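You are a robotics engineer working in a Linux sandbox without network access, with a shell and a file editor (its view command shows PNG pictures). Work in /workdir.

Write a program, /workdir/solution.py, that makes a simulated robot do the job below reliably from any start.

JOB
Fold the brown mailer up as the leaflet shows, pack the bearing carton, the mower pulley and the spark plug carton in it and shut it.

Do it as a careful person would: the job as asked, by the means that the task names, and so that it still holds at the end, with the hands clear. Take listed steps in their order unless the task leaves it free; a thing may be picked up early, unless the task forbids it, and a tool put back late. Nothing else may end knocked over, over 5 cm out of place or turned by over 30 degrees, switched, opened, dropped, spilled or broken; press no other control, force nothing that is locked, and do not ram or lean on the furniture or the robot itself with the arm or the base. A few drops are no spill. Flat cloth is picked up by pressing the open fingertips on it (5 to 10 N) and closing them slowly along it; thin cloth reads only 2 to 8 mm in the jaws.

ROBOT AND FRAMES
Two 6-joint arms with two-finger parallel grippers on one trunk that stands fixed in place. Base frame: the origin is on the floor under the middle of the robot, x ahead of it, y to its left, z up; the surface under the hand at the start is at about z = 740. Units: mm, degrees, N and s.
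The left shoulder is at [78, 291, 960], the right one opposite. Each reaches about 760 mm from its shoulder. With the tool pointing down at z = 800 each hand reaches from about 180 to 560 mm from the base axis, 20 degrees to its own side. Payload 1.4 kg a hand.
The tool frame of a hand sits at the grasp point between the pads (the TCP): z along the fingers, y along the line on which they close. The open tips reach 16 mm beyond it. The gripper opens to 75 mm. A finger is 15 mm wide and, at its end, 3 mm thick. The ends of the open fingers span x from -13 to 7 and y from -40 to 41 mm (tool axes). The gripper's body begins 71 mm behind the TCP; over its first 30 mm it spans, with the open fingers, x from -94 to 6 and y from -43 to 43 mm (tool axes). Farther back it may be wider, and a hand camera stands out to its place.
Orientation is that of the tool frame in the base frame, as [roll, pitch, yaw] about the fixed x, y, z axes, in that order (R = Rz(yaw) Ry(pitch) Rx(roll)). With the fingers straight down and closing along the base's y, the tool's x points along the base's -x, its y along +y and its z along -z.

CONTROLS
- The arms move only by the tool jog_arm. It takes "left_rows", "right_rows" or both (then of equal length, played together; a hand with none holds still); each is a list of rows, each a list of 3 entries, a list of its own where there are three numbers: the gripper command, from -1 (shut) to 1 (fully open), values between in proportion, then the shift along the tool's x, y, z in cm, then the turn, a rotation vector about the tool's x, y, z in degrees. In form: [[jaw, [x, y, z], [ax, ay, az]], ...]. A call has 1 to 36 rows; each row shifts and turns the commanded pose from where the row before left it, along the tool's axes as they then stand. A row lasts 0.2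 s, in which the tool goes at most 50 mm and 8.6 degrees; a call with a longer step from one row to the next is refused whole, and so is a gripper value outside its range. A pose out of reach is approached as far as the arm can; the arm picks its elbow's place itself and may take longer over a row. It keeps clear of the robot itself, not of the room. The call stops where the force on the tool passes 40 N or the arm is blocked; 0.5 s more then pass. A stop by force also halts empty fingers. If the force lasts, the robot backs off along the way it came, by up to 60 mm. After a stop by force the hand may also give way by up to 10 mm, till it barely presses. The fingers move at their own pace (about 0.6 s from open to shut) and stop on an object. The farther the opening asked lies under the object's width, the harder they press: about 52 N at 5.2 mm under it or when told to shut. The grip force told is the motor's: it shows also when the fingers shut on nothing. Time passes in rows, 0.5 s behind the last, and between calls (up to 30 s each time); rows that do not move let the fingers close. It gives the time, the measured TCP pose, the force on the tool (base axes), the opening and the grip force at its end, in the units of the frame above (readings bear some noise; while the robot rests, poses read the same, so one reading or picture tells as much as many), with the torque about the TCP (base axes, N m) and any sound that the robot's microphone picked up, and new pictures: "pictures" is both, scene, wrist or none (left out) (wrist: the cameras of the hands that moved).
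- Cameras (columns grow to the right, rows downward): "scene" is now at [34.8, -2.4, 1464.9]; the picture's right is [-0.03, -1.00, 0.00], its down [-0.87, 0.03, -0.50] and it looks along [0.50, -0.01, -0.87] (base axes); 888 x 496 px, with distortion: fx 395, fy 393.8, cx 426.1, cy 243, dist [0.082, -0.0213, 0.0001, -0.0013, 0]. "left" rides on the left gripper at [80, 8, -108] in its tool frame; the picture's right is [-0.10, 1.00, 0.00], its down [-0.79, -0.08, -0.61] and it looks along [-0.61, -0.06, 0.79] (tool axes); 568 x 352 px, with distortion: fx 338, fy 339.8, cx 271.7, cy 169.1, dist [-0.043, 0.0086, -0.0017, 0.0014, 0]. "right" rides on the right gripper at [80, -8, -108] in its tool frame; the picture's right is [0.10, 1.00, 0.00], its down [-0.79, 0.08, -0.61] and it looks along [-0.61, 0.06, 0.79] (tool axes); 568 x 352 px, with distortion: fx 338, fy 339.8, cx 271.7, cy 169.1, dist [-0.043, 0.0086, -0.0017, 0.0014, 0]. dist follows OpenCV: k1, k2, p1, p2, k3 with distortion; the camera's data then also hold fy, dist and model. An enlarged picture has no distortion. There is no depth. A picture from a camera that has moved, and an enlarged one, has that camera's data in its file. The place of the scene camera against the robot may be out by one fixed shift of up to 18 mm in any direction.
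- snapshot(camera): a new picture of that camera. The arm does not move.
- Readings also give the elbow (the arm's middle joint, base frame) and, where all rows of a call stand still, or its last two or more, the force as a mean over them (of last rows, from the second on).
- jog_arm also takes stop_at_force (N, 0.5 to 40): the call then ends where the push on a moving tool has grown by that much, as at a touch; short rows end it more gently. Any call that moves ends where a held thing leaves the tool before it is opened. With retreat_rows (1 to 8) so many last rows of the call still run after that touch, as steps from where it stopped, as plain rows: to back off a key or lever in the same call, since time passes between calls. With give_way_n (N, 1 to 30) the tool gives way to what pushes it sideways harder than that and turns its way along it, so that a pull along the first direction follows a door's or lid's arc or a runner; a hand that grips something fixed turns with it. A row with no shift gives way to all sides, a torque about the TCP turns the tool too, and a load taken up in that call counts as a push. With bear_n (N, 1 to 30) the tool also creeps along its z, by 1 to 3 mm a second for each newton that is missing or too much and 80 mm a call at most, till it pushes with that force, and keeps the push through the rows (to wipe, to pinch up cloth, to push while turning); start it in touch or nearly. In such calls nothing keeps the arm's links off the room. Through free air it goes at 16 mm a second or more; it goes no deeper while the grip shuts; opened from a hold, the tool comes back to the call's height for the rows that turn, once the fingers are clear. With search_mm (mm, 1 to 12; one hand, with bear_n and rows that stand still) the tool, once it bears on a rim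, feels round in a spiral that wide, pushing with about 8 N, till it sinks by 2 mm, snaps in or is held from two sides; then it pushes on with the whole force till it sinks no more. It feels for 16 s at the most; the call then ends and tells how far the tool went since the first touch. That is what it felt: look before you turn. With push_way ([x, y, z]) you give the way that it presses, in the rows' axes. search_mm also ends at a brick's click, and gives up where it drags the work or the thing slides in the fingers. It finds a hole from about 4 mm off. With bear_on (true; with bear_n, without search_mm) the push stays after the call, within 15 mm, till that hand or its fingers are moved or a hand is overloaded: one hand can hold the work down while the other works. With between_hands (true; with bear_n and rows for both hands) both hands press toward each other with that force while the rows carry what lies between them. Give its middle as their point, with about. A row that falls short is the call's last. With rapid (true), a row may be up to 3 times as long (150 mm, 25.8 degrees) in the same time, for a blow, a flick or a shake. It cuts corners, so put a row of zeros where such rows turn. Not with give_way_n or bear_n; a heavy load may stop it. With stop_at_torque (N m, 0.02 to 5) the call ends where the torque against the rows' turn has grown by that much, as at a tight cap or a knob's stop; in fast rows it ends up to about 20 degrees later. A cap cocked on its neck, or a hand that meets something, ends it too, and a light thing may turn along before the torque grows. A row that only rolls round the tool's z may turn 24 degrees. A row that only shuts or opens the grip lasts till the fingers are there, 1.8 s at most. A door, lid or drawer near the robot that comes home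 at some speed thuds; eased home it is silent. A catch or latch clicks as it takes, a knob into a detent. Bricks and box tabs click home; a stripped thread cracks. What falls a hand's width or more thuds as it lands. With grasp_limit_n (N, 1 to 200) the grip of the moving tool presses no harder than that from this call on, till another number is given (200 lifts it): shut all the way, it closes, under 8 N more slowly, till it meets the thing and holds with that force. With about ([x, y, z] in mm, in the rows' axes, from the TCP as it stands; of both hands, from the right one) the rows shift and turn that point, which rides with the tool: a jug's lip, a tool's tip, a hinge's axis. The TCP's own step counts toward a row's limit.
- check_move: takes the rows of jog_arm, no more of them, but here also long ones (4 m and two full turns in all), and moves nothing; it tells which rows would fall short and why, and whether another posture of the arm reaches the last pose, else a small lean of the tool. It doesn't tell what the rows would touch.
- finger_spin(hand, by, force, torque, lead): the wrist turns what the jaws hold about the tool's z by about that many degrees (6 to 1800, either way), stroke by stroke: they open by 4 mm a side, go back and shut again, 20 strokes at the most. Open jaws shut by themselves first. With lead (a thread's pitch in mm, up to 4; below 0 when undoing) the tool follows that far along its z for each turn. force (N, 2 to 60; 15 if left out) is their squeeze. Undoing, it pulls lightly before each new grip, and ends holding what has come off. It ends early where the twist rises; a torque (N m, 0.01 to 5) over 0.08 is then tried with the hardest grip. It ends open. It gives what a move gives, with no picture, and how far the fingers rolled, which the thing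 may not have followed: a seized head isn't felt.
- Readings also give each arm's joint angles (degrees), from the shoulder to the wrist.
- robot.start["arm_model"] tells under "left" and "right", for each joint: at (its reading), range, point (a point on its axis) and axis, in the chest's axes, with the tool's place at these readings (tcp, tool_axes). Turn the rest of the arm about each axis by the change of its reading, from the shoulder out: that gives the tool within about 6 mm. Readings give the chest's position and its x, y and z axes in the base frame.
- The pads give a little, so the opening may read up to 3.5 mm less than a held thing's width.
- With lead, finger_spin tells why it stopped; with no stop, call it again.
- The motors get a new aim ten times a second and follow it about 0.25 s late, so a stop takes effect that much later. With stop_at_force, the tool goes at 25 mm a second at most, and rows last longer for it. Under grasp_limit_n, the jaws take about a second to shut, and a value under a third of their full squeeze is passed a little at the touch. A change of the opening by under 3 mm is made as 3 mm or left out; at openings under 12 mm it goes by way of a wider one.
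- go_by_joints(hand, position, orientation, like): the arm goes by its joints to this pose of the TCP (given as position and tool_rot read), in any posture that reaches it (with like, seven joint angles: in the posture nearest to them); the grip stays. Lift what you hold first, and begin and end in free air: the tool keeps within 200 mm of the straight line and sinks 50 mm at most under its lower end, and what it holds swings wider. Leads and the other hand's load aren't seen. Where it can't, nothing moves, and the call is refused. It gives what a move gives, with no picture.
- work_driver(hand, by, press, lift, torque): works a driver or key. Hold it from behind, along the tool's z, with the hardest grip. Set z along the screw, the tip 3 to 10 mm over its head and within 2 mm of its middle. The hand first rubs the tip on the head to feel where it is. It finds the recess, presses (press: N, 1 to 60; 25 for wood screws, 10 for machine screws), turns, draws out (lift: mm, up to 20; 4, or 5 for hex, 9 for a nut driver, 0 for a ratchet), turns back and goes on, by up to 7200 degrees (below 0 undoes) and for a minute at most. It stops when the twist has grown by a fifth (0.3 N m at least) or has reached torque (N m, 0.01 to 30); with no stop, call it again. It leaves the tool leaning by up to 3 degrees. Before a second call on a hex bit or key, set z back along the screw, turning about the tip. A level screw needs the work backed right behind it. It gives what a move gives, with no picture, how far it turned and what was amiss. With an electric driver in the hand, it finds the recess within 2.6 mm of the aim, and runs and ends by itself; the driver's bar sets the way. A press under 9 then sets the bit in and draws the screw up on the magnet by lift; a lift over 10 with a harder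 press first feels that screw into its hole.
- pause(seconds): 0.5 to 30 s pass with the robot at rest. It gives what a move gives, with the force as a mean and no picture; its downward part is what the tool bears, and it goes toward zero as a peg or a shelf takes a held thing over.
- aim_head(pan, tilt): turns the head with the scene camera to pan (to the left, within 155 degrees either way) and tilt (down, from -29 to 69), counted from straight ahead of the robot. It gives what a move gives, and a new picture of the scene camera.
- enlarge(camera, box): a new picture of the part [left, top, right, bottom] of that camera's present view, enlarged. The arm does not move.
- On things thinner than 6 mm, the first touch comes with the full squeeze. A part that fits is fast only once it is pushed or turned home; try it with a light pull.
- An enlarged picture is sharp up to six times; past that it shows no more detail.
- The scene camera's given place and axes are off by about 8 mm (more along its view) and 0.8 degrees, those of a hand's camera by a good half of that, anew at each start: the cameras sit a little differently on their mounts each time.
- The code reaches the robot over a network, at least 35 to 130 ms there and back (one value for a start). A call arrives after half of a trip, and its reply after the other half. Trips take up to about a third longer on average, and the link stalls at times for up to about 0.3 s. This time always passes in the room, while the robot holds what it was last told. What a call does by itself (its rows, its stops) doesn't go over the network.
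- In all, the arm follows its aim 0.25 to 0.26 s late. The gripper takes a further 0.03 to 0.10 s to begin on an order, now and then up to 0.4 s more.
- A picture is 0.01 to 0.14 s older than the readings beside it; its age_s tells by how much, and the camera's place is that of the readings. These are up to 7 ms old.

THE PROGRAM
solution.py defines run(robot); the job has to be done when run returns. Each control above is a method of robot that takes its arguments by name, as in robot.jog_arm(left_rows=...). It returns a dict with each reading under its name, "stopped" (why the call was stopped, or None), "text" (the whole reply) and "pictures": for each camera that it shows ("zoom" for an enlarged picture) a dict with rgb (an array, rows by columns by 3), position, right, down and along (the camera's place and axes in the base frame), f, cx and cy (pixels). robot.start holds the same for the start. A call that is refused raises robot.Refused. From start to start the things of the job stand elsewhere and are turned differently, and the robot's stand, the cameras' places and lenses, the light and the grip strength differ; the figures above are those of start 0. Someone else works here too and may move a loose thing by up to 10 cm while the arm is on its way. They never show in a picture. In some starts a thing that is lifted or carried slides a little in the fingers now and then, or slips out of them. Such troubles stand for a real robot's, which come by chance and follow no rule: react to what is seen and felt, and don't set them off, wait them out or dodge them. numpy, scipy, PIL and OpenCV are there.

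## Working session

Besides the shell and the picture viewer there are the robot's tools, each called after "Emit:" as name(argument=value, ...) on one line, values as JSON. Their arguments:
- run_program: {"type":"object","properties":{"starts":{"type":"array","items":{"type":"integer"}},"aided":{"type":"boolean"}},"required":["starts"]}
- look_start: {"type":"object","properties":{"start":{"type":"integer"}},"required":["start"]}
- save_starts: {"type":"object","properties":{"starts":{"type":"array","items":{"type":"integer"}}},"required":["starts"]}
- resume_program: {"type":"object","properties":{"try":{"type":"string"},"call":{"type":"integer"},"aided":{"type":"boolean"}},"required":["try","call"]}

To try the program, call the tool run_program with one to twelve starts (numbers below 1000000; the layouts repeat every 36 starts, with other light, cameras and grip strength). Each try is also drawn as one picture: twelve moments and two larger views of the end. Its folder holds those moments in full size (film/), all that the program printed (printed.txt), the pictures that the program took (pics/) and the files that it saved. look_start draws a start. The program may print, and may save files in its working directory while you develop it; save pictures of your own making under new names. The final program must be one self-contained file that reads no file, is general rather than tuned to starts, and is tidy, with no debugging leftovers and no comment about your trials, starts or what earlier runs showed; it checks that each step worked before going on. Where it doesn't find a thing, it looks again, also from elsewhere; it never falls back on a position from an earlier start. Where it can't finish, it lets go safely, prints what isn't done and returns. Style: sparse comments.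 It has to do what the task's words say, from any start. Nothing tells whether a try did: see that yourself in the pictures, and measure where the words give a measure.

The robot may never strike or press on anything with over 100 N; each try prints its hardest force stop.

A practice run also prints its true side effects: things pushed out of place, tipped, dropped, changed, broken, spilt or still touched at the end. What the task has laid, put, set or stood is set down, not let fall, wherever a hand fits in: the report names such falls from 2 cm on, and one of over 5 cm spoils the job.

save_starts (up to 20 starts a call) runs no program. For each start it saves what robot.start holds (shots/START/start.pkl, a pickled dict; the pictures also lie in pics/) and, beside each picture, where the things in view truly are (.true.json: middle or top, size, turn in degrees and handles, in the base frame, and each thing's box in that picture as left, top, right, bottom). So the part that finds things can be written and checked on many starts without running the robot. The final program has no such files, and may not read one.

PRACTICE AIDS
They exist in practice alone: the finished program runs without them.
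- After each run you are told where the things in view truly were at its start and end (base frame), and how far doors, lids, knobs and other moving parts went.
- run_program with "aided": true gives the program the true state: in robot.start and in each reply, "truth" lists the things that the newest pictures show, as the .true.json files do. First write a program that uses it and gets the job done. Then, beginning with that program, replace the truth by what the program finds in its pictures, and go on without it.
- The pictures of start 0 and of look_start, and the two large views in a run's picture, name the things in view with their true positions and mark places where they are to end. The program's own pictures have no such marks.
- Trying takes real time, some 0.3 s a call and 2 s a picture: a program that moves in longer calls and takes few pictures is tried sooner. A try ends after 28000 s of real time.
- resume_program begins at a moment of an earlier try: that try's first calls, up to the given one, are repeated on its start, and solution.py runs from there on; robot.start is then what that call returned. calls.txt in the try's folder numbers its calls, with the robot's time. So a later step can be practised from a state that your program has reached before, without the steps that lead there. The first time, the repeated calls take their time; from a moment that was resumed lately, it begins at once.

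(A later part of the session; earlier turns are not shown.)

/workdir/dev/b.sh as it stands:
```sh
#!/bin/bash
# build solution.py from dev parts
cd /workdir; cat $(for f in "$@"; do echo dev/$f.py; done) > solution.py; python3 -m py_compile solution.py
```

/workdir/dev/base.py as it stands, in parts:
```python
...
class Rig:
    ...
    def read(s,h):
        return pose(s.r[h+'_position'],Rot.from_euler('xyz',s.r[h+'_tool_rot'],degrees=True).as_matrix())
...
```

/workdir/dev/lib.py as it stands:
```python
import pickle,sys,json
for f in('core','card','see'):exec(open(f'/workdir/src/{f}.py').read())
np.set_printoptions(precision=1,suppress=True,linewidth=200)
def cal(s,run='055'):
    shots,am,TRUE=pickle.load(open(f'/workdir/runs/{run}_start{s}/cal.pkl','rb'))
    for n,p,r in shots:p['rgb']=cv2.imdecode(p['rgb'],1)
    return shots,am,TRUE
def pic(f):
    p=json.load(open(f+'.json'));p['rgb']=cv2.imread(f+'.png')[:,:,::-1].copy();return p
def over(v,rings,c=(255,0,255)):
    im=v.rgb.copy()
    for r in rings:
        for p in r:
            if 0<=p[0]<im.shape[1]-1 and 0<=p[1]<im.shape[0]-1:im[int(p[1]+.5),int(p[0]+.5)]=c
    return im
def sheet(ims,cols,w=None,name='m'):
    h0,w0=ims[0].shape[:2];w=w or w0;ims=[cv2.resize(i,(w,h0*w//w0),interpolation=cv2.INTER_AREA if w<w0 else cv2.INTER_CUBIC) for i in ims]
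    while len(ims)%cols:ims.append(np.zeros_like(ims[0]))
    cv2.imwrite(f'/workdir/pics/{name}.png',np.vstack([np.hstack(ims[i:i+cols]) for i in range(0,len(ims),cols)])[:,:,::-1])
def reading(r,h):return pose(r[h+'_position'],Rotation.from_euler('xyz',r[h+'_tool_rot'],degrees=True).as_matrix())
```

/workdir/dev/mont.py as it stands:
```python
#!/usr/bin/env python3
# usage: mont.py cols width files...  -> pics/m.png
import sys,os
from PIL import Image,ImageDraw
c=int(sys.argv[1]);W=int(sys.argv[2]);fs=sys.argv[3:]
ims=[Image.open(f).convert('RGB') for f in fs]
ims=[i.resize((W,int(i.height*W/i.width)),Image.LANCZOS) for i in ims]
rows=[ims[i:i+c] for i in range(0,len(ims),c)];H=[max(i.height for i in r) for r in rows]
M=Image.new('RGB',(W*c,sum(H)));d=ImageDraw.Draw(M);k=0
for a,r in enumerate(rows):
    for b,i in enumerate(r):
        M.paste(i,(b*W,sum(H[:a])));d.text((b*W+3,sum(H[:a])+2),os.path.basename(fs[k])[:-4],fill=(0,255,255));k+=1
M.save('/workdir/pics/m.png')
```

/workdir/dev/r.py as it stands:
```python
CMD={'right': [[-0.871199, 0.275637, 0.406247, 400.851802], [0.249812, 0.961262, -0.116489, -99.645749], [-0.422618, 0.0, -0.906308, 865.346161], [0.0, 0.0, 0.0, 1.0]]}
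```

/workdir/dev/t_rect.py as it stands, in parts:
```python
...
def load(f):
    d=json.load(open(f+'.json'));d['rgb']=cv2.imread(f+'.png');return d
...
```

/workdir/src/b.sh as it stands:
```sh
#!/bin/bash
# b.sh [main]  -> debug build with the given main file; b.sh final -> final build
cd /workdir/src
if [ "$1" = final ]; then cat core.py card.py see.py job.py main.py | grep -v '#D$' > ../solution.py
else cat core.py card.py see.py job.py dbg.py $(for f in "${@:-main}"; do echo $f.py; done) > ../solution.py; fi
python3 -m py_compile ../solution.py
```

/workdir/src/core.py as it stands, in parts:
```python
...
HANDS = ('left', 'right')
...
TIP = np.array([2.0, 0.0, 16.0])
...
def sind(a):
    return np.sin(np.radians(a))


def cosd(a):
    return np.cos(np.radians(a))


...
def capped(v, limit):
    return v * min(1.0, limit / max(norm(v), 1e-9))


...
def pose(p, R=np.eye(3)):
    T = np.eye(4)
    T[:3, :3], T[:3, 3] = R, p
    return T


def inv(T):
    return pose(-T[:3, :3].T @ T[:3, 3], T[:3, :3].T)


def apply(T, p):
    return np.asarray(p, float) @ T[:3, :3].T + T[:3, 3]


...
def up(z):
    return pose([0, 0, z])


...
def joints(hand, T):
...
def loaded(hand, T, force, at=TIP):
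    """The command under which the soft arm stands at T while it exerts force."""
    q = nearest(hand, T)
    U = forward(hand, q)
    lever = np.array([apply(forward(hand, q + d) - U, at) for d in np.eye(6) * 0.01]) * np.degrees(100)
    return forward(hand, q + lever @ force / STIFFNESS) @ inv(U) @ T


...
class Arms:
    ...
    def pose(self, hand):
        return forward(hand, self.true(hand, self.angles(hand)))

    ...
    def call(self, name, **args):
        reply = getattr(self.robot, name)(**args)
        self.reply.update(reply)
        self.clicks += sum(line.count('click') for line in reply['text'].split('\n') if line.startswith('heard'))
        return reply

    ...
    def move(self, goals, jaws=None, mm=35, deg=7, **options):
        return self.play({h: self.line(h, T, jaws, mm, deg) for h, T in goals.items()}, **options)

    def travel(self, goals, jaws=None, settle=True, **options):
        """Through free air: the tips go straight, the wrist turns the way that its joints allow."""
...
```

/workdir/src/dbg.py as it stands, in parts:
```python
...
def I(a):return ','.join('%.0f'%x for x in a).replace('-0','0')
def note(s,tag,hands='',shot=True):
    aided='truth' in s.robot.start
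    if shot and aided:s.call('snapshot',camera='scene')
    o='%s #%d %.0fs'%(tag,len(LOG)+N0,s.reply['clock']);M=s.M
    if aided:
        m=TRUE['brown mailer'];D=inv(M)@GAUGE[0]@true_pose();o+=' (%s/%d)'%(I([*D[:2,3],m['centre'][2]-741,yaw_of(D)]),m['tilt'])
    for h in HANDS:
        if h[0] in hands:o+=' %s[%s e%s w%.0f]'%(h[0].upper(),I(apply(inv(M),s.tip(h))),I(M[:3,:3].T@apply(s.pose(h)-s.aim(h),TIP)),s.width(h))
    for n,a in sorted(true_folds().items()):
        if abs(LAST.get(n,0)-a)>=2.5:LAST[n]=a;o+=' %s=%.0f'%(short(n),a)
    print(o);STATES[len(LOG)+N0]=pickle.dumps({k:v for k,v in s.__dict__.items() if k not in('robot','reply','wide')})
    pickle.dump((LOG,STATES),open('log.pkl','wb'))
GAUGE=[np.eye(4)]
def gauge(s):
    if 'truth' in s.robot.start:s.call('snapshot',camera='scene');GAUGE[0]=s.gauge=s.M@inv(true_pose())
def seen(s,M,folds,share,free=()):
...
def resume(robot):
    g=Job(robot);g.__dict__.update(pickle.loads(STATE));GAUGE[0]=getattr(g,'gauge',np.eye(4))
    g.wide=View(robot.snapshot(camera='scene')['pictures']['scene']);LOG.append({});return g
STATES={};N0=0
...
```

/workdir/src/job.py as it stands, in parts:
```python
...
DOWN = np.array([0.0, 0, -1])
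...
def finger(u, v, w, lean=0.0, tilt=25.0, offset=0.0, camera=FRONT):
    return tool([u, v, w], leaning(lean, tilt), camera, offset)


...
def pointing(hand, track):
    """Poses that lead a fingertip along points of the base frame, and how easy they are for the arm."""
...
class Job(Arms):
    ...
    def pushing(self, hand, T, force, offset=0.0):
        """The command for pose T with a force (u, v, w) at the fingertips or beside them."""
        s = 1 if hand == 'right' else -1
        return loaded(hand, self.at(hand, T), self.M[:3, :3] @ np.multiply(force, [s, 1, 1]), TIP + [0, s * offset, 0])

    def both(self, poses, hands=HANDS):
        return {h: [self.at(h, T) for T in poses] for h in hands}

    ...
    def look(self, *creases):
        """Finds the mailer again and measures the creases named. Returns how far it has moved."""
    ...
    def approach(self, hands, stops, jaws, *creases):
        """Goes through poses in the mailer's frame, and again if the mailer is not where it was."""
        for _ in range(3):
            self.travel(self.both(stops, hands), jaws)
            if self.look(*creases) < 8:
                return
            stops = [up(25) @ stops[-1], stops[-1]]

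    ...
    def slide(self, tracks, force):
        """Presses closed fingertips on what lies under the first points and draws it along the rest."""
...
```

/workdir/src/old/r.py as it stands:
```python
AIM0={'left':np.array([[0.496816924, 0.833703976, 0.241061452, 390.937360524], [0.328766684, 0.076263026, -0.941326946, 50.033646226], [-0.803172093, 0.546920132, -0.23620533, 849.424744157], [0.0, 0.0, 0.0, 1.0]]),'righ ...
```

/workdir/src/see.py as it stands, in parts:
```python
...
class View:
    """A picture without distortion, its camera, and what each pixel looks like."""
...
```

Emit:
run_program(starts=[7,1,12,6], aided=true)

```text
start 7: the program ran to its end; ended at 148 s after 111 calls; force stops 0; side effects: none; picture: runs/057_start7/film.png
truly, at the start (base frame, mm): brown mailer middle [367.0, -46.0, 741.0], turned -90.0 degrees; bearing carton middle [418.0, 270.0, 748.0], turned 34.0 degrees; brown mailer inside top [371.0, -46.0, 743.0], turned -90.0 degrees; mower pulley middle [452.0, -342.0, 748.0], turned -23.0 degrees; spark plug carton middle [492.0, 403.0, 749.0], turned -170.0 degrees; brown mailer left inner wall middle [368.0, 169.0, 741.0], turned to 0.0 degrees (shut 90.0, open 0.0); brown mailer right front ear middle [268.0, -180.0, 741.0], turned to -0.0 degrees (shut 90.0, open 0.0); brown mailer right outer wall middle [367.0, -188.0, 741.0], turned to 0.0 degrees (shut 90.0, open 0.0); brown mailer front wall middle [268.0, -45.0, 741.0], turned to 0.0 degrees (shut 90.0, open 0.0); brown mailer left wall top middle [368.0, 133.0, 741.0], turned to 0.0 degrees (shut 90.0, open 0.0); brown mailer right wall top middle [366.0, -225.0, 741.0], turned to 0.0 degrees (shut 90.0, open 0.0); brown mailer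 left outer wall middle [368.0, 96.0, 741.0], turned to 0.0 degrees (shut 90.0, open 0.0); brown mailer left front ear middle [269.0, 90.0, 741.0], turned to -0.0 degrees (shut 90.0, open 0.0); brown mailer right inner wall middle [366.0, -261.0, 741.0], turned to 0.0 degrees (shut 90.0, open 0.0); brown mailer right back ear middle [465.0, -181.0, 741.0], turned to 0.0 degrees (shut 90.0, open 0.0); brown mailer back wall middle [467.0, -46.0, 741.0], turned to -0.0 degrees (shut 90.0, open 0.0)
truly, at the end (base frame, mm): brown mailer middle [365.0, 5.0, 741.0], turned -89.0 degrees; bearing carton middle [374.0, 471.0, 748.0], turned 66.0 degrees; brown mailer inside top [369.0, 5.0, 743.0], turned -89.0 degrees; mower pulley middle [463.0, -457.0, 748.0], turned -39.0 degrees; spark plug carton middle [498.0, 475.0, 749.0], turned -163.0 degrees; brown mailer left inner wall middle [361.0, 220.0, 742.0], turned to 0.1 degrees (shut 90.0, open 0.0); brown mailer left wall top middle [362.0, 184.0, 742.0], turned to -0.1 degrees (shut 90.0, open 0.0); brown mailer right lid wing middle [442.0, -116.0, 874.0], turned to 0.4 degrees (shut 90.0, open 0.0); brown mailer left outer wall middle [363.0, 147.0, 742.0], turned to 0.0 degrees (shut 90.0, open 0.0); brown mailer left back ear middle [433.0, 141.0, 774.0], turned to -3.3 degrees (shut 90.0, open 0.0); brown mailer left lid wing middle [438.0, 129.0, 874.0], turned to 0.0 degrees (shut 90.0, open 0.0); brown mailer right back ear middle [439.0, -128.0, 773.0], turned to -4.0 degrees (shut 90.0, open 0.0); brown mailer left front ear middle [264.0, 138.0, 743.0], turned to 0.8 degrees (shut 90.0, open 0.0); brown mailer right inner wall middle [369.0, -210.0, 742.0], turned to 0.0 degrees (shut 90.0, open 0.0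); brown mailer right wall top middle [369.0, -174.0, 742.0], turned to -0.0 degrees (shut 90.0, open 0.0); brown mailer right outer wall middle [368.0, -137.0, 742.0], turned to 0.1 degrees (shut 90.0, open 0.0)
truly, parts that move: brown mailer left inner wall turns from 90 (shut) to 0 (open) degrees: 0 at the start, 0 to 0.1 on the way, 0.1 at the end; brown mailer right front ear turns from 90 (shut) to 0 (open) degrees: -0 at the start, -0 to -0 on the way, 0 at the end; brown mailer right outer wall turns from 90 (shut) to 0 (open) degrees: 0 at the start, -0.1 to 0.5 on the way, 0.1 at the end; brown mailer front wall turns from 90 (shut) to 0 (open) degrees: 0 at the start, 0 to 0 on the way, 0 at the end; brown mailer left wall top turns from 90 (shut) to 0 (open) degrees: 0 at the start, -0.1 to 0 on the way, -0.1 at the end; brown mailer right wall top turns from 90 (shut) to 0 (open) degrees: 0 at the start, 0 to 0 on the way, -0 at the end; brown mailer left outer wall turns from 90 (shut) to 0 (open) degrees: 0 at the start, 0 to 0.9 on the way, 0 at the end; brown mailer left front ear turns from 90 (shut) to 0 (open) degrees: -0 at the start, -0 to 0.8 on the way, 0.8 at the end
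cal 0.90 [ 2.7 -1.3  0.6 -3.8  2.4 -0.2] [-1.6 -1.2  1.   0.6  0.9  6.2] [-3.6 17.9 -0.4]
  things 506,392 427,262 441,-351
  things 514,464 427,262 441,-351
  things 514,464 427,262 448,-466
  things 514,464 389,464 448,-466
edge 216.0 foot 756.0
clear #54 62s (0,0,0,0/0)
  saw 366,-53,-92 e0,0,0 0.99
  saw 362,-19,-91 e1,0,0 0.97
square #60 70s (-1,0,1,0/0)
  saw 362,-18,-91 e0,0,0 0.94
lifted #66 80s (-1,-1,1,0/0) L[-107,93,52 e-35,2,0 w75] R[107,93,49 e34,1,-4 w75] lbe=47 rbe=44
  saw 360,-17,-92 e0,-1,1 0.95 lbe=18/20 rbe=18/18
set #72 86s (0,1,1,-1/0) L[-160,106,49 e0,0,0 w75] R[162,107,49 e0,0,0 w75] lbe=20 rbe=18
pinch #75 92s (0,1,7,0/2) L[-127,104,27 e5,-1,3 w2] R[127,103,26 e-5,-1,2 w2] lbe=39 rbe=40
regrip #83 104s (0,-3,1,-1/0) L[-130,80,46 e2,1,2 w2] R[129,79,44 e-3,-1,0 w2] back=40
over #87 111s (0,4,1,0/0) L[-137,41,37 e3,-2,5 w2] R[137,43,37 e-2,0,4 w2] back=79 lbe=-11 rbe=-11
  saw 370,-1,-90 e1,-1,1 0.93 back=134/137
one hand #94 120s (-1,1,1,-1/0) L[-137,36,36 e2,-3,3 w2] R[51,37,46 e1,-1,-1 w0] back=137 rbe=-6
on wall #96 122s (-1,1,0,-1/0) L[-137,36,36 e3,-3,3 w2] R[53,31,32 e-11,25,22 w0]
let go #99 125s (-1,1,0,-1/0) R[53,31,31 e-11,25,21 w0] back=140 rbe=-9
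flat #104 138s (-1,1,0,-1/0) R[51,34,21 e-15,31,42 w0] back=147 lbe=-26 rbe=-26
up #107 144s (0,-3,1,-2/0) back=91 lbe=-3 rbe=-4
  saw 366,-3,-91 e1,0,0 0.94 back=87/91
back #111 148s (-1,0,0,0/0)

start 1: the program ran to its end; ended at 204 s after 143 calls; force stops 0; side effects: none; picture: runs/057_start1/film.png
truly, at the start (base frame, mm): brown mailer middle [429.0, 109.0, 741.0], turned 107.0 degrees; bearing carton middle [343.0, 512.0, 748.0], turned -20.0 degrees; brown mailer inside top [425.0, 108.0, 743.0], turned 107.0 degrees; mower pulley middle [234.0, -258.0, 748.0], turned 72.0 degrees; spark plug carton middle [298.0, 371.0, 749.0], turned 16.0 degrees; brown mailer right inner wall middle [365.0, 314.0, 741.0], turned to 0.0 degrees (shut 90.0, open 0.0); brown mailer right wall top middle [376.0, 280.0, 741.0], turned to 0.0 degrees (shut 90.0, open 0.0); brown mailer right outer wall middle [387.0, 244.0, 741.0], turned to 0.0 degrees (shut 90.0, open 0.0); brown mailer right back ear middle [294.0, 208.0, 741.0], turned to 0.0 degrees (shut 90.0, open 0.0); brown mailer right front ear middle [483.0, 267.0, 741.0], turned to -0.0 degrees (shut 90.0, open 0.0); brown mailer right lid wing middle [202.0, 166.0, 741.0], turned to 0.0 degrees (shut 90.0, open 0.0); brown mailer back wall middle [333.0, 79.0, 741.0], turned to -0.0 degrees (shut 90.0, open 0.0); brown mailer left lid wing middle [274.0, -67.0, 741.0], turned to 0.0 degrees (shut 90.0, open 0.0); brown mailer front wall middle [524.0, 138.0, 741.0], turned to 0.0 degrees (shut 90.0, open 0.0); brown mailer lid middle [239.0, 50.0, 741.0], turned to -0.0 degrees (shut 90.0, open 0.0); brown mailer left back ear middle [374.0, -49.0, 741.0], turned to 0.0 degrees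 (shut 90.0, open 0.0)
truly, at the end (base frame, mm): brown mailer middle [362.0, 17.0, 742.0], turned -92.0 degrees; bearing carton middle [343.0, 512.0, 748.0], turned -20.0 degrees; brown mailer inside top [366.0, 17.0, 743.0], turned -92.0 degrees; mower pulley middle [311.0, -459.0, 748.0], turned 43.0 degrees; spark plug carton middle [470.0, 468.0, 749.0], turned 21.0 degrees; brown mailer left inner wall middle [370.0, 232.0, 741.0], turned to 0.0 degrees (shut 90.0, open 0.0); brown mailer left wall top middle [369.0, 196.0, 742.0], turned to -0.0 degrees (shut 90.0, open 0.0); brown mailer left outer wall middle [367.0, 159.0, 742.0], turned to 0.0 degrees (shut 90.0, open 0.0); brown mailer left front ear middle [268.0, 155.0, 742.0], turned to 0.0 degrees (shut 90.0, open 0.0); brown mailer right inner wall middle [353.0, -198.0, 742.0], turned to 0.0 degrees (shut 90.0, open 0.0); brown mailer left back ear middle [466.0, 148.0, 744.0], turned to 4.2 degrees (shut 90.0, open 0.0); brown mailer right wall top middle [355.0, -162.0, 742.0], turned to -0.0 degrees (shut 90.0, open 0.0); brown mailer right back ear middle [455.0, -122.0, 742.0], turned to 1.2 degrees (shut 90.0, open 0.0); brown mailer right outer wall middle [356.0, -125.0, 742.0], turned to 0.0 degrees (shut 90.0, open 0.0); brown mailer right lid wing middle [557.0, -113.0, 742.0], turned to 0.0 degrees (shut 90.0, open 0.0); brown mailer right front ear middle [258.0, -114.0, 742.0], turned to 0.0 degrees (shut 90.0, open 0.0)
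truly, parts that move: brown mailer right inner wall turns from 90 (shut) to 0 (open) degrees: 0 at the start, 0 to 0 on the way, 0 at the end; brown mailer right wall top turns from 90 (shut) to 0 (open) degrees: 0 at the start, 0 to 0 on the way, -0 at the end; brown mailer right outer wall turns from 90 (shut) to 0 (open) degrees: 0 at the start, 0 to 0 on the way, 0 at the end; brown mailer right back ear turns from 90 (shut) to 0 (open) degrees: 0 at the start, 0 to 1.4 on the way, 1.2 at the end; brown mailer right front ear turns from 90 (shut) to 0 (open) degrees: -0 at the start, -0 to -0 on the way, 0 at the end; brown mailer right lid wing turns from 90 (shut) to 0 (open) degrees: 0 at the start, 0 to 0 on the way, 0 at the end; brown mailer back wall turns from 90 (shut) to 0 (open) degrees: -0 at the start, -0 to -0 on the way, -0 at the end; brown mailer left lid wing turns from 90 (shut) to 0 (open) degrees: 0 at the start, -0.1 to 0 on the way, 0 at the end
cal 0.82 [-0.6 -0.3  0.2 -0.5 -1.9  1.6] [ 0.5 -1.3  0.9 -0.8  1.6 -0.9] [ 3.7 -2.3 12. ]
  things 296,367 338,507 233,-259
  things 466,464 338,507 234,-259
  things 466,464 338,507 316,-281
  things 466,464 338,507 310,-459
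edge 184.0 foot 720.0
clear #53 63s (0,0,0,0/0)
  saw 426,106,107 e0,0,0 1.00
  saw 404,111,106 e53,-18,-40 0.10
  saw 437,67,145 e1,0,-1 0.97
  saw 480,49,145 e-59,20,-38 0.06
  saw 420,67,-178 e0,0,0 0.98
  saw 448,78,-177 e-50,23,-40 0.04
  saw 395,63,-138 e0,-1,-1 0.98
  saw 392,77,-135 e-56,21,-35 0.06
  saw 362,27,-100 e-1,-1,0 1.00
  saw 361,11,-94 e-1,0,-1 0.99
  saw 361,5,-92 e-1,0,-1 0.99
square #92 126s (1,0,1,1/0)
  saw 361,5,-92 e-1,0,0 0.99
lifted #98 136s (-6,-1,1,0/0) L[-73,91,50 e-2,0,-3 w75] R[72,94,53 e-1,1,0 w74] lbe=5
  saw 359,12,-92 e-1,0,-1 0.98 lbe=8/5 rbe=5/1
set #104 142s (1,0,1,1/0) L[-154,104,49 e1,0,0 w75] R[168,105,48 e0,-1,-1 w74]
pinch #107 148s (-2,0,1,1/0) L[-130,104,26 e1,0,2 w0] R[129,105,24 e-3,1,0 w0]
regrip #115 160s (-2,0,1,1/0) L[-133,80,46 e-1,1,2 w0] R[132,80,44 e0,0,1 w0]
over #119 167s (-14,-5,1,-2/0) L[-139,44,34 e0,1,1 w0] R[139,43,34 e0,0,2 w0]
  saw 359,15,-92 e-1,-1,0 0.69 back=136/-0
one hand #126 175s (1,1,1,0/0) L[-126,46,33 e0,1,1 w0] R[64,52,46 e1,1,-1 w0]
on wall #128 178s (1,1,1,0/0) L[-126,46,33 e0,1,1 w0] R[66,8,10 e0,1,0 w0]
let go #131 181s (1,1,1,0/0) R[66,8,10 e0,1,0 w0]
flat #136 194s (1,1,0,0/0) R[69,2,2 e1,-2,23 w0]
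up #139 200s (1,1,1,0/0)
  saw 359,15,-92 e-1,-1,0 0.63 back=95/-0
back #143 203s (1,1,1,0/0)

start 12: the program ran to its end; ended at 266 s after 180 calls; force stops 2, the hardest at 40 N; side effects: none; picture: runs/057_start12/film.png
truly, at the start (base frame, mm): brown mailer middle [451.0, -38.0, 741.0], turned -122.0 degrees; bearing carton middle [418.0, 362.0, 748.0], turned -17.0 degrees; brown mailer inside top [454.0, -40.0, 743.0], turned -122.0 degrees; mower pulley middle [528.0, -384.0, 748.0], turned -104.0 degrees; spark plug carton middle [711.0, 186.0, 749.0], turned 78.0 degrees; brown mailer right outer wall middle [376.0, -159.0, 741.0], turned to 0.0 degrees (shut 90.0, open 0.0); brown mailer right wall top middle [357.0, -190.0, 741.0], turned to 0.0 degrees (shut 90.0, open 0.0); brown mailer right inner wall middle [338.0, -221.0, 741.0], turned to 0.0 degrees (shut 90.0, open 0.0); brown mailer right front ear middle [296.0, -101.0, 741.0], turned to -0.0 degrees (shut 90.0, open 0.0); brown mailer right back ear middle [464.0, -205.0, 741.0], turned to 0.0 degrees (shut 90.0, open 0.0); brown mailer front wall middle [366.0, 15.0, 741.0], turned to 0.0 degrees (shut 90.0, open 0.0); brown mailer back wall middle [536.0, -91.0, 741.0], turned to -0.0 degrees (shut 90.0, open 0.0); brown mailer right lid wing middle [556.0, -247.0, 741.0], turned to 0.0 degrees (shut 90.0, open 0.0); brown mailer left front ear middle [438.0, 129.0, 741.0], turned to -0.0 degrees (shut 90.0, open 0.0); brown mailer lid middle [620.0, -142.0, 741.0], turned to -0.0 degrees (shut 90.0, open 0.0); brown mailer left outer wall middle [526.0, 83.0, 741.0], turned to 0.0 degrees (shut 90.0, open 0.0)
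truly, at the end (base frame, mm): brown mailer middle [367.0, -7.0, 741.0], turned -91.0 degrees; bearing carton middle [416.0, 459.0, 748.0], turned -3.0 degrees; brown mailer inside top [371.0, -7.0, 743.0], turned -91.0 degrees; mower pulley middle [521.0, -472.0, 748.0], turned -112.0 degrees; spark plug carton middle [703.0, 199.0, 749.0], turned 79.0 degrees; brown mailer left inner wall middle [370.0, 208.0, 741.0], turned to 0.0 degrees (shut 90.0, open 0.0); brown mailer left wall top middle [369.0, 172.0, 742.0], turned to -0.0 degrees (shut 90.0, open 0.0); brown mailer right lid wing middle [435.0, -130.0, 875.0], turned to 0.5 degrees (shut 90.0, open 0.0); brown mailer left outer wall middle [369.0, 135.0, 742.0], turned to 0.0 degrees (shut 90.0, open 0.0); brown mailer left back ear middle [441.0, 127.0, 774.0], turned to -8.3 degrees (shut 90.0, open 0.0); brown mailer left lid wing middle [438.0, 114.0, 875.0], turned to 0.0 degrees (shut 90.0, open 0.0); brown mailer right back ear middle [437.0, -142.0, 774.0], turned to -8.2 degrees (shut 90.0, open 0.0); brown mailer right inner wall middle [364.0, -222.0, 742.0], turned to 0.0 degrees (shut 90.0, open 0.0); brown mailer left front ear middle [270.0, 129.0, 742.0], turned to 0.4 degrees (shut 90.0, open 0.0); brown mailer right wall top middle [365.0, -186.0, 742.0], turned to -0.0 degrees (shut 90.0, open 0.0); brown mailer right outer wall middle [365.0, -149.0, 742.0], turned to 0.4 degrees (shut 90.0, open 0.0)
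truly, parts that move: brown mailer right outer wall turns from 90 (shut) to 0 (open) degrees: 0 at the start, 0 to 0.5 on the way, 0.4 at the end; brown mailer right wall top turns from 90 (shut) to 0 (open) degrees: 0 at the start, -0.1 to 0 on the way, -0 at the end; brown mailer right inner wall turns from 90 (shut) to 0 (open) degrees: 0 at the start, 0 to 0.1 on the way, 0 at the end; brown mailer right front ear turns from 90 (shut) to 0 (open) degrees: -0 at the start, -0 to 0.8 on the way, 0.8 at the end; brown mailer right back ear turns from 90 (shut) to 0 (open) degrees: 0 at the start, -34.2 to 52 on the way, -8.2 at the end; brown mailer front wall turns from 90 (shut) to 0 (open) degrees: 0 at the start, 0 to 0 on the way, 0 at the end; brown mailer back wall turns from 90 (shut) to 0 (open) degrees: -0 at the start, -0 to 149.8 on the way, 92.5 at the end; brown mailer right lid wing turns from 90 (shut) to 0 (open) degrees: 0 at the start, 0 to 0.5 on the way, 0.5 at the end
cal 0.91 [-1.2 -0.9  0.4  0.5 -0.4  2.3] [ 0.4 -1.1  0.4 -2.1 -1.1  1.8] [ 5.2 -1.   3.2]
  things 710,196 416,368 536,-376
  things 710,196 416,368 530,-464
  things 710,196 413,465 530,-464
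 >> stopped in row 9 (left hand): the force on the tool passed its limit at 40 N (the readings are from after the stop)
  things 710,196 413,464 530,-464
  things 701,208 413,464 530,-464
  things 701,208 413,465 530,-464
 >> stopped in row 9 (left hand): the force on the tool passed its limit at 40 N (the readings are from after the stop)
  things 701,209 413,465 530,-464
  things 701,208 413,465 530,-464
edge 268.0 foot 792.0
clear #88 128s (0,0,0,0/0)
  saw 453,-31,-121 e0,0,0 0.91
  saw 447,-19,-117 e0,1,0 0.96
  saw 435,-12,-112 e0,0,0 0.95
  saw 424,-6,-108 e-1,1,0 0.92
  saw 409,0,-103 e0,0,0 0.89
  saw 396,2,-99 e-1,1,-1 0.85
  saw 380,4,-96 e0,1,-1 0.79
  saw 374,2,-93 e0,1,-1 0.77
  saw 368,2,-92 e-1,1,0 0.76
square #129 188s (1,-1,1,0/0)
  saw 368,2,-92 e-1,2,0 0.70
lifted #135 198s (0,-4,1,0/0) L[-102,92,55 e-31,1,4 w75] R[103,90,55 e31,-2,2 w74] lbe=52 rbe=52
  saw 365,4,-92 e-1,1,-1 0.75 lbe=20/23 rbe=19/22
set #141 204s (1,-1,1,1/0) L[-161,107,49 e-1,0,-1 w74] R[163,108,50 e1,0,1 w74] lbe=23 rbe=22
pinch #144 210s (0,-1,2,1/1) L[-130,104,23 e2,-1,-1 w2] R[129,104,24 e-3,-1,0 w2] lbe=39 rbe=40
regrip #152 221s (0,-3,1,0/0) L[-130,80,46 e2,1,2 w2] R[131,79,45 e-1,-1,2 w2] back=40
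over #156 228s (1,4,1,0/1) L[-137,40,38 e2,-3,6 w2] R[139,43,37 e-1,0,4 w2] back=79 lbe=-11 rbe=-11
  saw 371,0,-90 e0,2,0 0.63 back=133/137
one hand #163 237s (0,-2,1,0/1) L[-137,35,38 e3,-3,6 w2] R[50,37,46 e0,-1,-1 w0] back=137 rbe=-5
on wall #165 240s (0,-2,1,0/0) L[-137,34,37 e2,-4,5 w2] R[51,31,33 e-13,25,24 w0]
let go #168 242s (0,-2,0,0/0) R[51,30,32 e-13,24,23 w0] back=139 rbe=-8
flat #173 256s (0,-2,0,0/0) R[51,26,24 e-15,23,46 w0] back=150 lbe=-34 rbe=-34
up #176 262s (0,-2,1,0/0) back=92 lbe=-8 rbe=-8
  saw 370,-1,-90 e-1,1,0 0.68 back=89/92
back #180 265s (1,-1,0,0/0)

start 6: the program ran to its end; ended at 126 s after 99 calls; force stops 0; side effects: none; picture: runs/057_start6/film.png
truly, at the start (base frame, mm): brown mailer middle [278.0, -77.0, 741.0], turned -84.0 degrees; bearing carton middle [355.0, 356.0, 748.0], turned 123.0 degrees; brown mailer inside top [282.0, -76.0, 743.0], turned -84.0 degrees; mower pulley middle [202.0, -427.0, 748.0], turned -24.0 degrees; spark plug carton middle [456.0, 193.0, 749.0], turned -27.0 degrees; brown mailer right back ear middle [389.0, -202.0, 741.0], turned to 0.0 degrees (shut 90.0, open 0.0); brown mailer right outer wall middle [292.0, -218.0, 741.0], turned to 0.0 degrees (shut 90.0, open 0.0); brown mailer right wall top middle [295.0, -255.0, 741.0], turned to 0.0 degrees (shut 90.0, open 0.0); brown mailer right inner wall middle [299.0, -291.0, 741.0], turned to 0.0 degrees (shut 90.0, open 0.0); brown mailer left outer wall middle [264.0, 65.0, 741.0], turned to 0.0 degrees (shut 90.0, open 0.0); brown mailer back wall middle [378.0, -67.0, 741.0], turned to -0.0 degrees (shut 90.0, open 0.0); brown mailer left wall top middle [261.0, 101.0, 741.0], turned to 0.0 degrees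 (shut 90.0, open 0.0); brown mailer right lid wing middle [488.0, -179.0, 741.0], turned to 0.0 degrees (shut 90.0, open 0.0); brown mailer left inner wall middle [257.0, 137.0, 741.0], turned to 0.0 degrees (shut 90.0, open 0.0); brown mailer left front ear middle [167.0, 48.0, 741.0], turned to -0.0 degrees (shut 90.0, open 0.0); brown mailer left back ear middle [363.0, 67.0, 741.0], turned to 0.0 degrees (shut 90.0, open 0.0)
truly, at the end (base frame, mm): brown mailer middle [269.0, 16.0, 742.0], turned -94.0 degrees; bearing carton middle [348.0, 471.0, 748.0], turned 143.0 degrees; brown mailer inside top [273.0, 16.0, 743.0], turned -94.0 degrees; mower pulley middle [292.0, -471.0, 748.0], turned -18.0 degrees; spark plug carton middle [489.0, 472.0, 749.0], turned 11.0 degrees; brown mailer left back ear middle [376.0, 143.0, 753.0], turned to 8.0 degrees (shut 90.0, open 0.0); brown mailer lid middle [463.0, 1.0, 773.0], turned to -1.0 degrees (shut 90.0, open 0.0); brown mailer left lid wing middle [474.0, 123.0, 774.0], turned to 1.1 degrees (shut 90.0, open 0.0); brown mailer right lid wing middle [455.0, -121.0, 773.0], turned to 0.3 degrees (shut 90.0, open 0.0); brown mailer back wall middle [368.0, 8.0, 750.0], turned to 14.3 degrees (shut 90.0, open 0.0); brown mailer right back ear middle [354.0, -125.0, 758.0], turned to 16.8 degrees (shut 90.0, open 0.0); brown mailer left outer wall middle [280.0, 157.0, 742.0], turned to 0.3 degrees (shut 90.0, open 0.0); brown mailer left wall top middle [283.0, 194.0, 742.0], turned to 0.9 degrees (shut 90.0, open 0.0); brown mailer tuck flap middle [555.0, -6.0, 795.0], turned to 0.0 degrees (shut 90.0, open 0.0); brown mailer left inner wall middle [286.0, 230.0, 743.0], turned to 0.8 degrees (shut 90.0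, open 0.0); brown mailer right outer wall middle [258.0, -126.0, 742.0], turned to 0.0 degrees (shut 90.0, open 0.0)
truly, parts that move: brown mailer right back ear turns from 90 (shut) to 0 (open) degrees: 0 at the start, 0 to 37.6 on the way, 16.8 at the end; brown mailer right outer wall turns from 90 (shut) to 0 (open) degrees: 0 at the start, 0 to 0.4 on the way, 0 at the end; brown mailer right wall top turns from 90 (shut) to 0 (open) degrees: 0 at the start, 0 to 0.4 on the way, 0.3 at the end; brown mailer right inner wall turns from 90 (shut) to 0 (open) degrees: 0 at the start, 0 to 0.5 on the way, 0.4 at the end; brown mailer left outer wall turns from 90 (shut) to 0 (open) degrees: 0 at the start, 0 to 2.3 on the way, 0.3 at the end; brown mailer back wall turns from 90 (shut) to 0 (open) degrees: -0 at the start, -0 to 37.8 on the way, 14.3 at the end; brown mailer left wall top turns from 90 (shut) to 0 (open) degrees: 0 at the start, 0 to 0.9 on the way, 0.9 at the end; brown mailer right lid wing turns from 90 (shut) to 0 (open) degrees: 0 at the start, 0 to 0.3 on the way, 0.3 at the end
cal 0.95 [ 1.6 -1.   0.6 -1.3  1.9 -0.8] [ 0.9 -1.4  1.7 -1.2  2.5 -2.7] [12.3 -2.6  7.2]
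  things 453,187 354,349 193,-427
  things 453,187 354,349 281,-472
  things 453,187 349,463 281,-472
  things 487,461 349,463 281,-472
edge 188.0 foot 624.0
clear #53 62s (0,0,0,0/0)
  saw 271,-79,-85 e0,0,0 1.00
  saw 292,-84,-75 e67,6,14 0.17
  saw 284,-18,-89 e0,-1,0 0.98
square #62 73s (0,1,1,0/0)
  saw 285,-18,-89 e0,-1,0 0.96
lifted #67 85s (1,-1,1,0/0) L[-76,95,55 e-2,-2,-3 w75] R[78,92,51 e3,-3,-7 w75] lbe=6 rbe=7
  saw 283,-20,-89 e0,-1,0 0.99 lbe=8/6 rbe=11/7
set #73 91s (0,1,1,0/0) L[-163,107,49 e0,1,0 w75] R[160,107,49 e0,1,-1 w75]
pinch #76 96s (-18,-2,1,1/0) L[-132,103,24 e0,-1,0 w0] R[129,105,32 e-3,1,8 w2] rbe=38
regrip #84 108s (-34,-18,1,-6/0) L[-132,80,44 e0,1,0 w0] R[133,81,43 e1,2,0 w0] back=14 rbe=17
over #88 116s (-14,-101,1,-5/0) L[-140,44,32 e-1,0,0 w0] R[140,45,33 e1,2,1 w0]
  saw 363,10,-87 e-5,99,8 0.03 back=136/14
  saw 300,15,-86 e-4,36,9 0.13 back=137/14
  saw 264,13,85 e1,0,-180 0.43 back=146/14
FAILED the mailer was lost from sight
end #99 125s (-14,-101,1,-5/0)
```

```bash
cd /workdir; cat runs/057_start12/calls.txt | sed -n '36,62p' | cut -c1-150; ls runs/057_start12/pics | tr '\n' ' '
```

```text
36 39.8 s enlarge
37 40.0 s enlarge
38 40.2 s enlarge
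39 42.4 s jog_arm
40 46.8 s jog_arm
41 48.6 s jog_arm
42 48.6 s enlarge
43 48.8 s enlarge
44 49.0 s enlarge
45 52.6 s jog_arm
46 53.4 s jog_arm
47 54.1 s jog_arm
48 56.5 s jog_arm
49 59.6 s jog_arm
50 59.7 s enlarge
51 59.9 s enlarge
52 60.1 s enlarge
53 63.7 s jog_arm
54 64.7 s jog_arm
55 71.7 s jog_arm
56 73.8 s jog_arm
57 73.9 s enlarge
58 74.1 s enlarge
59 74.2 s enlarge
60 77.9 s jog_arm
61 78.7 s jog_arm
62 85.5 s jog_arm
000_left.json 000_left.png 000_right.json 000_right.png 000_scene.json 000_scene.png 002_scene.json 002_scene.png 003_zoom.json 003_zoom.png 005_left.json 005_left.png 006_right.json 006_right.png 008_left.json 008_left.png 009_right.json 009_right.png 012_left.json 012_left.png 013_right.json 013_right.png 015_left.json 015_left.png 016_right.json 016_right.png 019_left.json 019_left.png 020_right.json 020_right.png 022_left.json 022_left.png 023_right.json 023_right.png 026_left.json 026_left.png 027_right.json 027_right.png 030_zoom.json 030_zoom.png 031_scene.json 031_scene.png 032_zoom.json 032_zoom.png 033_zoom.json 033_zoom.png 034_zoom.json 034_zoom.png 035_zoom.json 035_zoom.png 041_zoom.json 041_zoom.png 042_zoom.json 042_zoom.png 043_zoom.json 043_zoom.png 049_zoom.json 049_zoom.png 050_zoom.json 050_zoom.png 051_zoom.json 051_zoom.png 059_zoom.json 059_zoom.png 060_zoom.json 060_zoom.png 061_zoom.json 061_zoom.png 068_zoom.json 068_zoom.png 069_zoom.json 069_zoom.png 070_zoom.json 070_zoom.png 077_zoom.json 077_zoom.png 078_zoom.json 078_zoom.png 079_zoom.json 079_zoom.png 087_zoom.json 087_zoom.png 088_zoom.json 088_zoom.png 089_zoom.json 089_zoom.png 097_zoom.json 097_zoom.png 098_zoom.json 098_zoom.png 099_zoom.json 099_zoom.png 107_scene.json 107_scene.png 108_zoom.json 108_zoom.png 114_zoom.json 114_zoom.png 119_zoom.json 119_zoom.png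 125_zoom.json 125_zoom.png 130_zoom.json 130_zoom.png 136_zoom.json 136_zoom.png 142_zoom.json 142_zoom.png 148_zoom.json 148_zoom.png 153_zoom.json 153_zoom.png 154_scene.json 154_scene.png 158_zoom.json 158_zoom.png 160_scene.json 160_scene.png 165_zoom.json 165_zoom.png 166_scene.json 166_scene.png 169_scene.json 169_scene.png 178_scene.json 178_scene.png 182_scene.json 182_scene.png 188_zoom.json 188_zoom.png 189_scene.json 189_scene.png 191_scene.json 191_scene.png 194_scene.json 194_scene.png 200_scene.json 200_scene.png 203_scene.json 203_scene.png 206_zoom.json 206_zoom.png 207_scene.json 207_scene.png 
```

View /workdir/runs/057_start12/film.png

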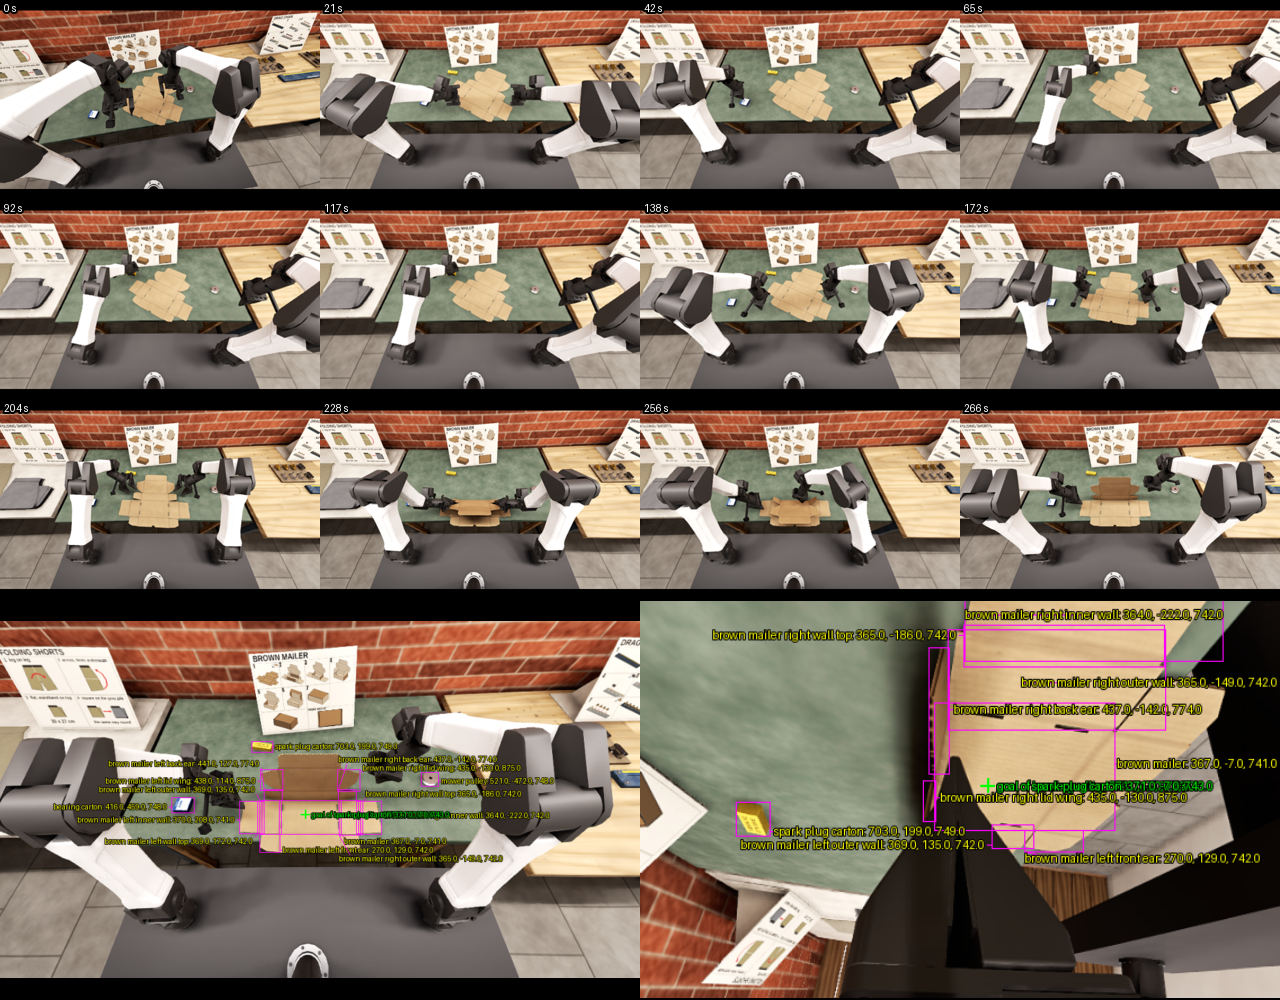

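```bash
cd /workdir; cat > dev/lg.py <<'E'
# lg.py RUN a b [hands]: tips per call, base frame
exec(open('/workdir/dev/lib.py').read())
LOG,ST=pickle.load(open(f'/workdir/runs/{sys.argv[1]}/log.pkl','rb'))
for i in range(int(sys.argv[2])-1,int(sys.argv[3])):
    e=LOG[i]
    if e.get('name')in('jog_arm','pause'):print(i+1,'%.1f'%e['clock'],*['%s %s q%s'%(h[0],(apply(e['pose'][h],TIP)-[0,0,740]).round(),joints(h,e['pose'][h]).round()) for h in HANDS if h[0] in(sys.argv[4:]or['lr'])[0]])
E
python3 dev/lg.py 057_start12 53 86 l; python3 dev/lg.py 057_start12 89 112 | sed 's/q\[[^]]*\]//g'; python3 dev/mont.py 2 800 runs/057_start12/film/*065* runs/057_start12/film/*138* 2>/dev/null || ls runs/057_start12/film
```

```text
53 63.7 l [707. 197.  31.] q[ 13.  64.  66.   2.  93. -53.]
54 64.7 l [710. 196.  34.] q[ 13.  64.  66.   0.  93. -54.]
55 71.7 l [550. 470.  79.] q[-15.  41.  86.  25.  92. -46.]
56 73.8 l [301. 442. 192.] q[-34.   9. 102.  68.  77. -33.]
60 77.9 l [698. 210.  31.] q[ 12.  62.  68.   3.  93. -52.]
61 78.7 l [700. 209.  33.] q[ 12.  62.  68.   2.  93. -53.]
62 85.5 l [549. 470.  79.] q[-15.  41.  86.  25.  92. -46.]
63 87.6 l [300. 440. 194.] q[-33.   8. 102.  68.  77. -32.]
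67 91.7 l [698. 210.  31.] q[ 12.  63.  68.   3.  93. -52.]
68 92.5 l [698. 208.  29.] q[ 12.  63.  69.   1.  93. -53.]
69 93.2 l [700. 208.  31.] q[ 12.  63.  69.   1.  93. -53.]
70 95.5 l [676. 245.   6.] q[ 10.  61.  75.   1.  94. -52.]
71 98.5 l [297. 440. 191.] q[-34.   8. 103.  68.  77. -32.]
75 102.5 l [698. 211.  32.] q[ 12.  62.  68.   3.  93. -53.]
76 103.3 l [700. 209.  32.] q[ 12.  62.  69.   2.  93. -53.]
77 104.0 l [700. 209.  32.] q[ 12.  62.  69.   1.  93. -53.]
78 110.8 l [551. 468.  80.] q[-15.  41.  86.  25.  92. -46.]
79 113.0 l [300. 439. 194.] q[-33.   8. 102.  68.  77. -32.]
83 117.1 l [698. 211.  31.] q[ 12.  62.  69.   3.  93. -53.]
84 117.9 l [699. 208.  29.] q[ 12.  63.  69.   1.  93. -53.]
85 118.6 l [700. 208.  31.] q[ 12.  62.  69.   1.  93. -53.]
86 125.4 l [549. 469.  83.] q[-15.  40.  87.  25.  92. -46.]
90 130.9 l [527. 175.  20.]  r [ 378. -234.   21.] 
91 131.7 l [525. 175.  15.]  r [ 377. -236.   19.] 
92 132.4 l [526. 174.  15.]  r [ 377. -236.   19.] 
93 137.6 l [320. 213.  71.]  r [ 400. -221.   69.] 
95 139.7 l [503. 190.  21.]  r [ 388. -229.   21.] 
96 140.5 l [507. 190.  20.]  r [ 385. -230.   19.] 
97 145.3 l [318. 215.  71.]  r [ 397. -217.   68.] 
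99 147.4 l [476. 201.  22.]  r [ 392. -225.   21.] 
100 148.2 l [476. 203.  19.]  r [ 392. -226.   20.] 
101 148.9 l [477. 204.  17.]  r [ 390. -225.   18.] 
102 153.5 l [319. 217.  70.]  r [ 398. -217.   68.] 
104 155.5 l [447. 209.  23.]  r [ 397. -223.   21.] 
105 156.2 l [450. 211.  20.]  r [ 395. -223.   19.] 
106 157.0 l [450. 211.  18.]  r [ 395. -223.   19.] 
107 161.4 l [321. 215.  72.]  r [ 396. -217.   69.] 
109 163.1 l [415. 218.  25.]  r [ 398. -218.   23.] 
110 163.9 l [418. 218.  20.]  r [ 398. -218.   19.] 
111 164.6 l [418. 218.  18.]  r [ 398. -218.   19.] 
112 168.6 l [318. 217.  70.]  r [ 400. -215.   65.] 
00_0s.png
01_21s.png
02_42s.png
03_65s.png
04_92s.png
05_117s.png
06_138s.png
07_172s.png
08_204s.png
09_228s.png
10_256s.png
11_266s.png
```

```bash
cd /workdir
cat > dev/st.py <<'E'
# st.py RUN:CALL ... -> src/r.py (states for resumes, told apart by the clock)
import pickle,sys,zlib
S={}
for a in sys.argv[1:]:
    r,n=a.split(':');LOG,ST=pickle.load(open(f'/workdir/runs/{r}/log.pkl','rb'));n=int(n)
    S[ST[n][0] if isinstance(ST[n],tuple) else LOG[n-1]['clock']]=(n,zlib.compress(ST[n][1] if isinstance(ST[n],tuple) else ST[n]))
open('/workdir/src/r.py','w').write(f'SAVED={S!r}\n')
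E
python3 - <<'E'
s=open('/workdir/src/dbg.py').read()
s=s.replace("""    g=Job(robot);g.__dict__.update(pickle.loads(STATE));GAUGE[0]=getattr(g,'gauge',np.eye(4))
    g.wide=View(robot.snapshot(camera='scene')['pictures']['scene']);LOG.append({});return g""","""    global N0
    import zlib
    r=robot.pause(seconds=.5);g=Job(robot);g.reply.update(r);N0,S=SAVED[min(SAVED,key=lambda c:abs(c-robot.start['clock']))];N0+=1
    g.__dict__.update(pickle.loads(zlib.decompress(S)));GAUGE[0]=getattr(g,'gauge',np.eye(4));g.n0=N0-1
    g.wide=View(g.call('snapshot',camera='scene')['pictures']['scene']);return g""")
s=s.replace("r=robot.pause(seconds=.5);g=Job(robot);g.reply.update(r);","r=robot.pause(seconds=.5);robot.start.update({k:v for k,v in r.items() if k!='clock'});g=Job(robot);")
s=s.replace("STATES[len(LOG)+N0]=pickle.dumps({k:v for k,v in s.__dict__.items() if k not in('robot','reply','wide')})","STATES[len(LOG)+N0]=s.reply['clock'],pickle.dumps({k:v for k,v in s.__dict__.items() if k not in('robot','reply','wide')})")
s=s.replace("aided='truth' in s.robot.start","aided=bool(TRUE)").replace("if 'truth' in s.robot.start:s.call","if TRUE:s.call")
open('/workdir/src/dbg.py','w').write(s)
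E
cat > src/m3.py <<'E'
def lift(g,N,s=1):
    pad=lambda u,w:finger(u,s*93,w,12,0,-37.5)
    def lifting(h,a):return g.pushing(h,pad(105+62.5*cosd(a),62.5*sind(a)+1),[-N*cosd(a)-1.5*sind(a),0,1.5*cosd(a)-N*sind(a)],-37.5)
    g.approach(HANDS,[pad(183,70),pad(183,20)],75)
    def o(t):
        g.note(t);print('    ',*[I(apply(inv(g.M)@g.pose(h),TIP+[0,37.5 if h=='left' else -37.5,0]))+' F'+I(g.reply[h+'_ft_force']) for h in HANDS])
    g.move(g.both([pad(180,-4)]),mm=7);o('down')
    g.move({h:g.pushing(h,pad(167.5,-4),[-N,0,0],-37.5) for h in HANDS},mm=7);o('push')
    for A in((0,5),(10,15),(20,25),(30,35,40),(45,50,55)):g.move({h:[lifting(h,a) for a in A] for h in HANDS},mm=7);o(str(A[-1]))
    g.move(g.both([pad(149,46),pad(183,45),pad(183,60)]),mm=10);g.note('set')
def run(robot):
    g=resume(robot)
    if g.n0==92:lift(g,8)
    if g.n0==62:lift(g,12)
    if g.n0==88:
        for force in(8,14):
            g.look();P=apply(g.M,[[-215,30,3],[215,0,3]]);tr={'left':np.linspace(P[0],P[0]+[-80,35,0],9),'right':np.linspace(P[1],P[1],9)}
            poses={h:pointing(h,t)[0] for h,t in tr.items()}
            g.travel({h:[up(70)@P[0],up(16)@P[0]] for h,P in poses.items()},0)
            g.move({h:[P[0],loaded(h,P[0],DOWN*force)] for h,P in poses.items()},mm=8);g.note('press','lr');print(g.reply['left_ft_force'])
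            for i in(2,4,6,8):
                g.move({h:loaded(h,P[i],force*(DOWN+capped(tr[h][1]-tr[h][0],.33))) for h,P in poses.items()},mm=12);g.note('d','lr');print(g.reply['left_ft_force'])
            g.move({h:[P[-1],up(70)@P[-1]] for h,P in poses.items()},mm=12)
E
python3 dev/st.py 057_start1:92 057_start6:62 057_start12:88; src/b.sh r m3; sed -n '90,94p' runs/057_start1/calls.txt;  sed -n '60,64p' runs/057_start6/calls.txt; sed -n '86,90p' runs/057_start12/calls.txt; head -3 runs/057_start12/calls.txt
```

```text
90 126.3 s jog_arm
91 126.4 s enlarge
92 126.5 s snapshot
93 128.3 s jog_arm
94 129.1 s jog_arm
60 73.0 s enlarge
61 73.3 s enlarge
62 73.4 s snapshot
63 77.8 s jog_arm
64 78.6 s jog_arm
86 125.4 s jog_arm
87 127.7 s jog_arm
88 127.7 s snapshot
89 127.8 s enlarge
90 130.9 s jog_arm
1 2.8 s jog_arm
2 3.9 s aim_head
3 4.5 s enlarge
```

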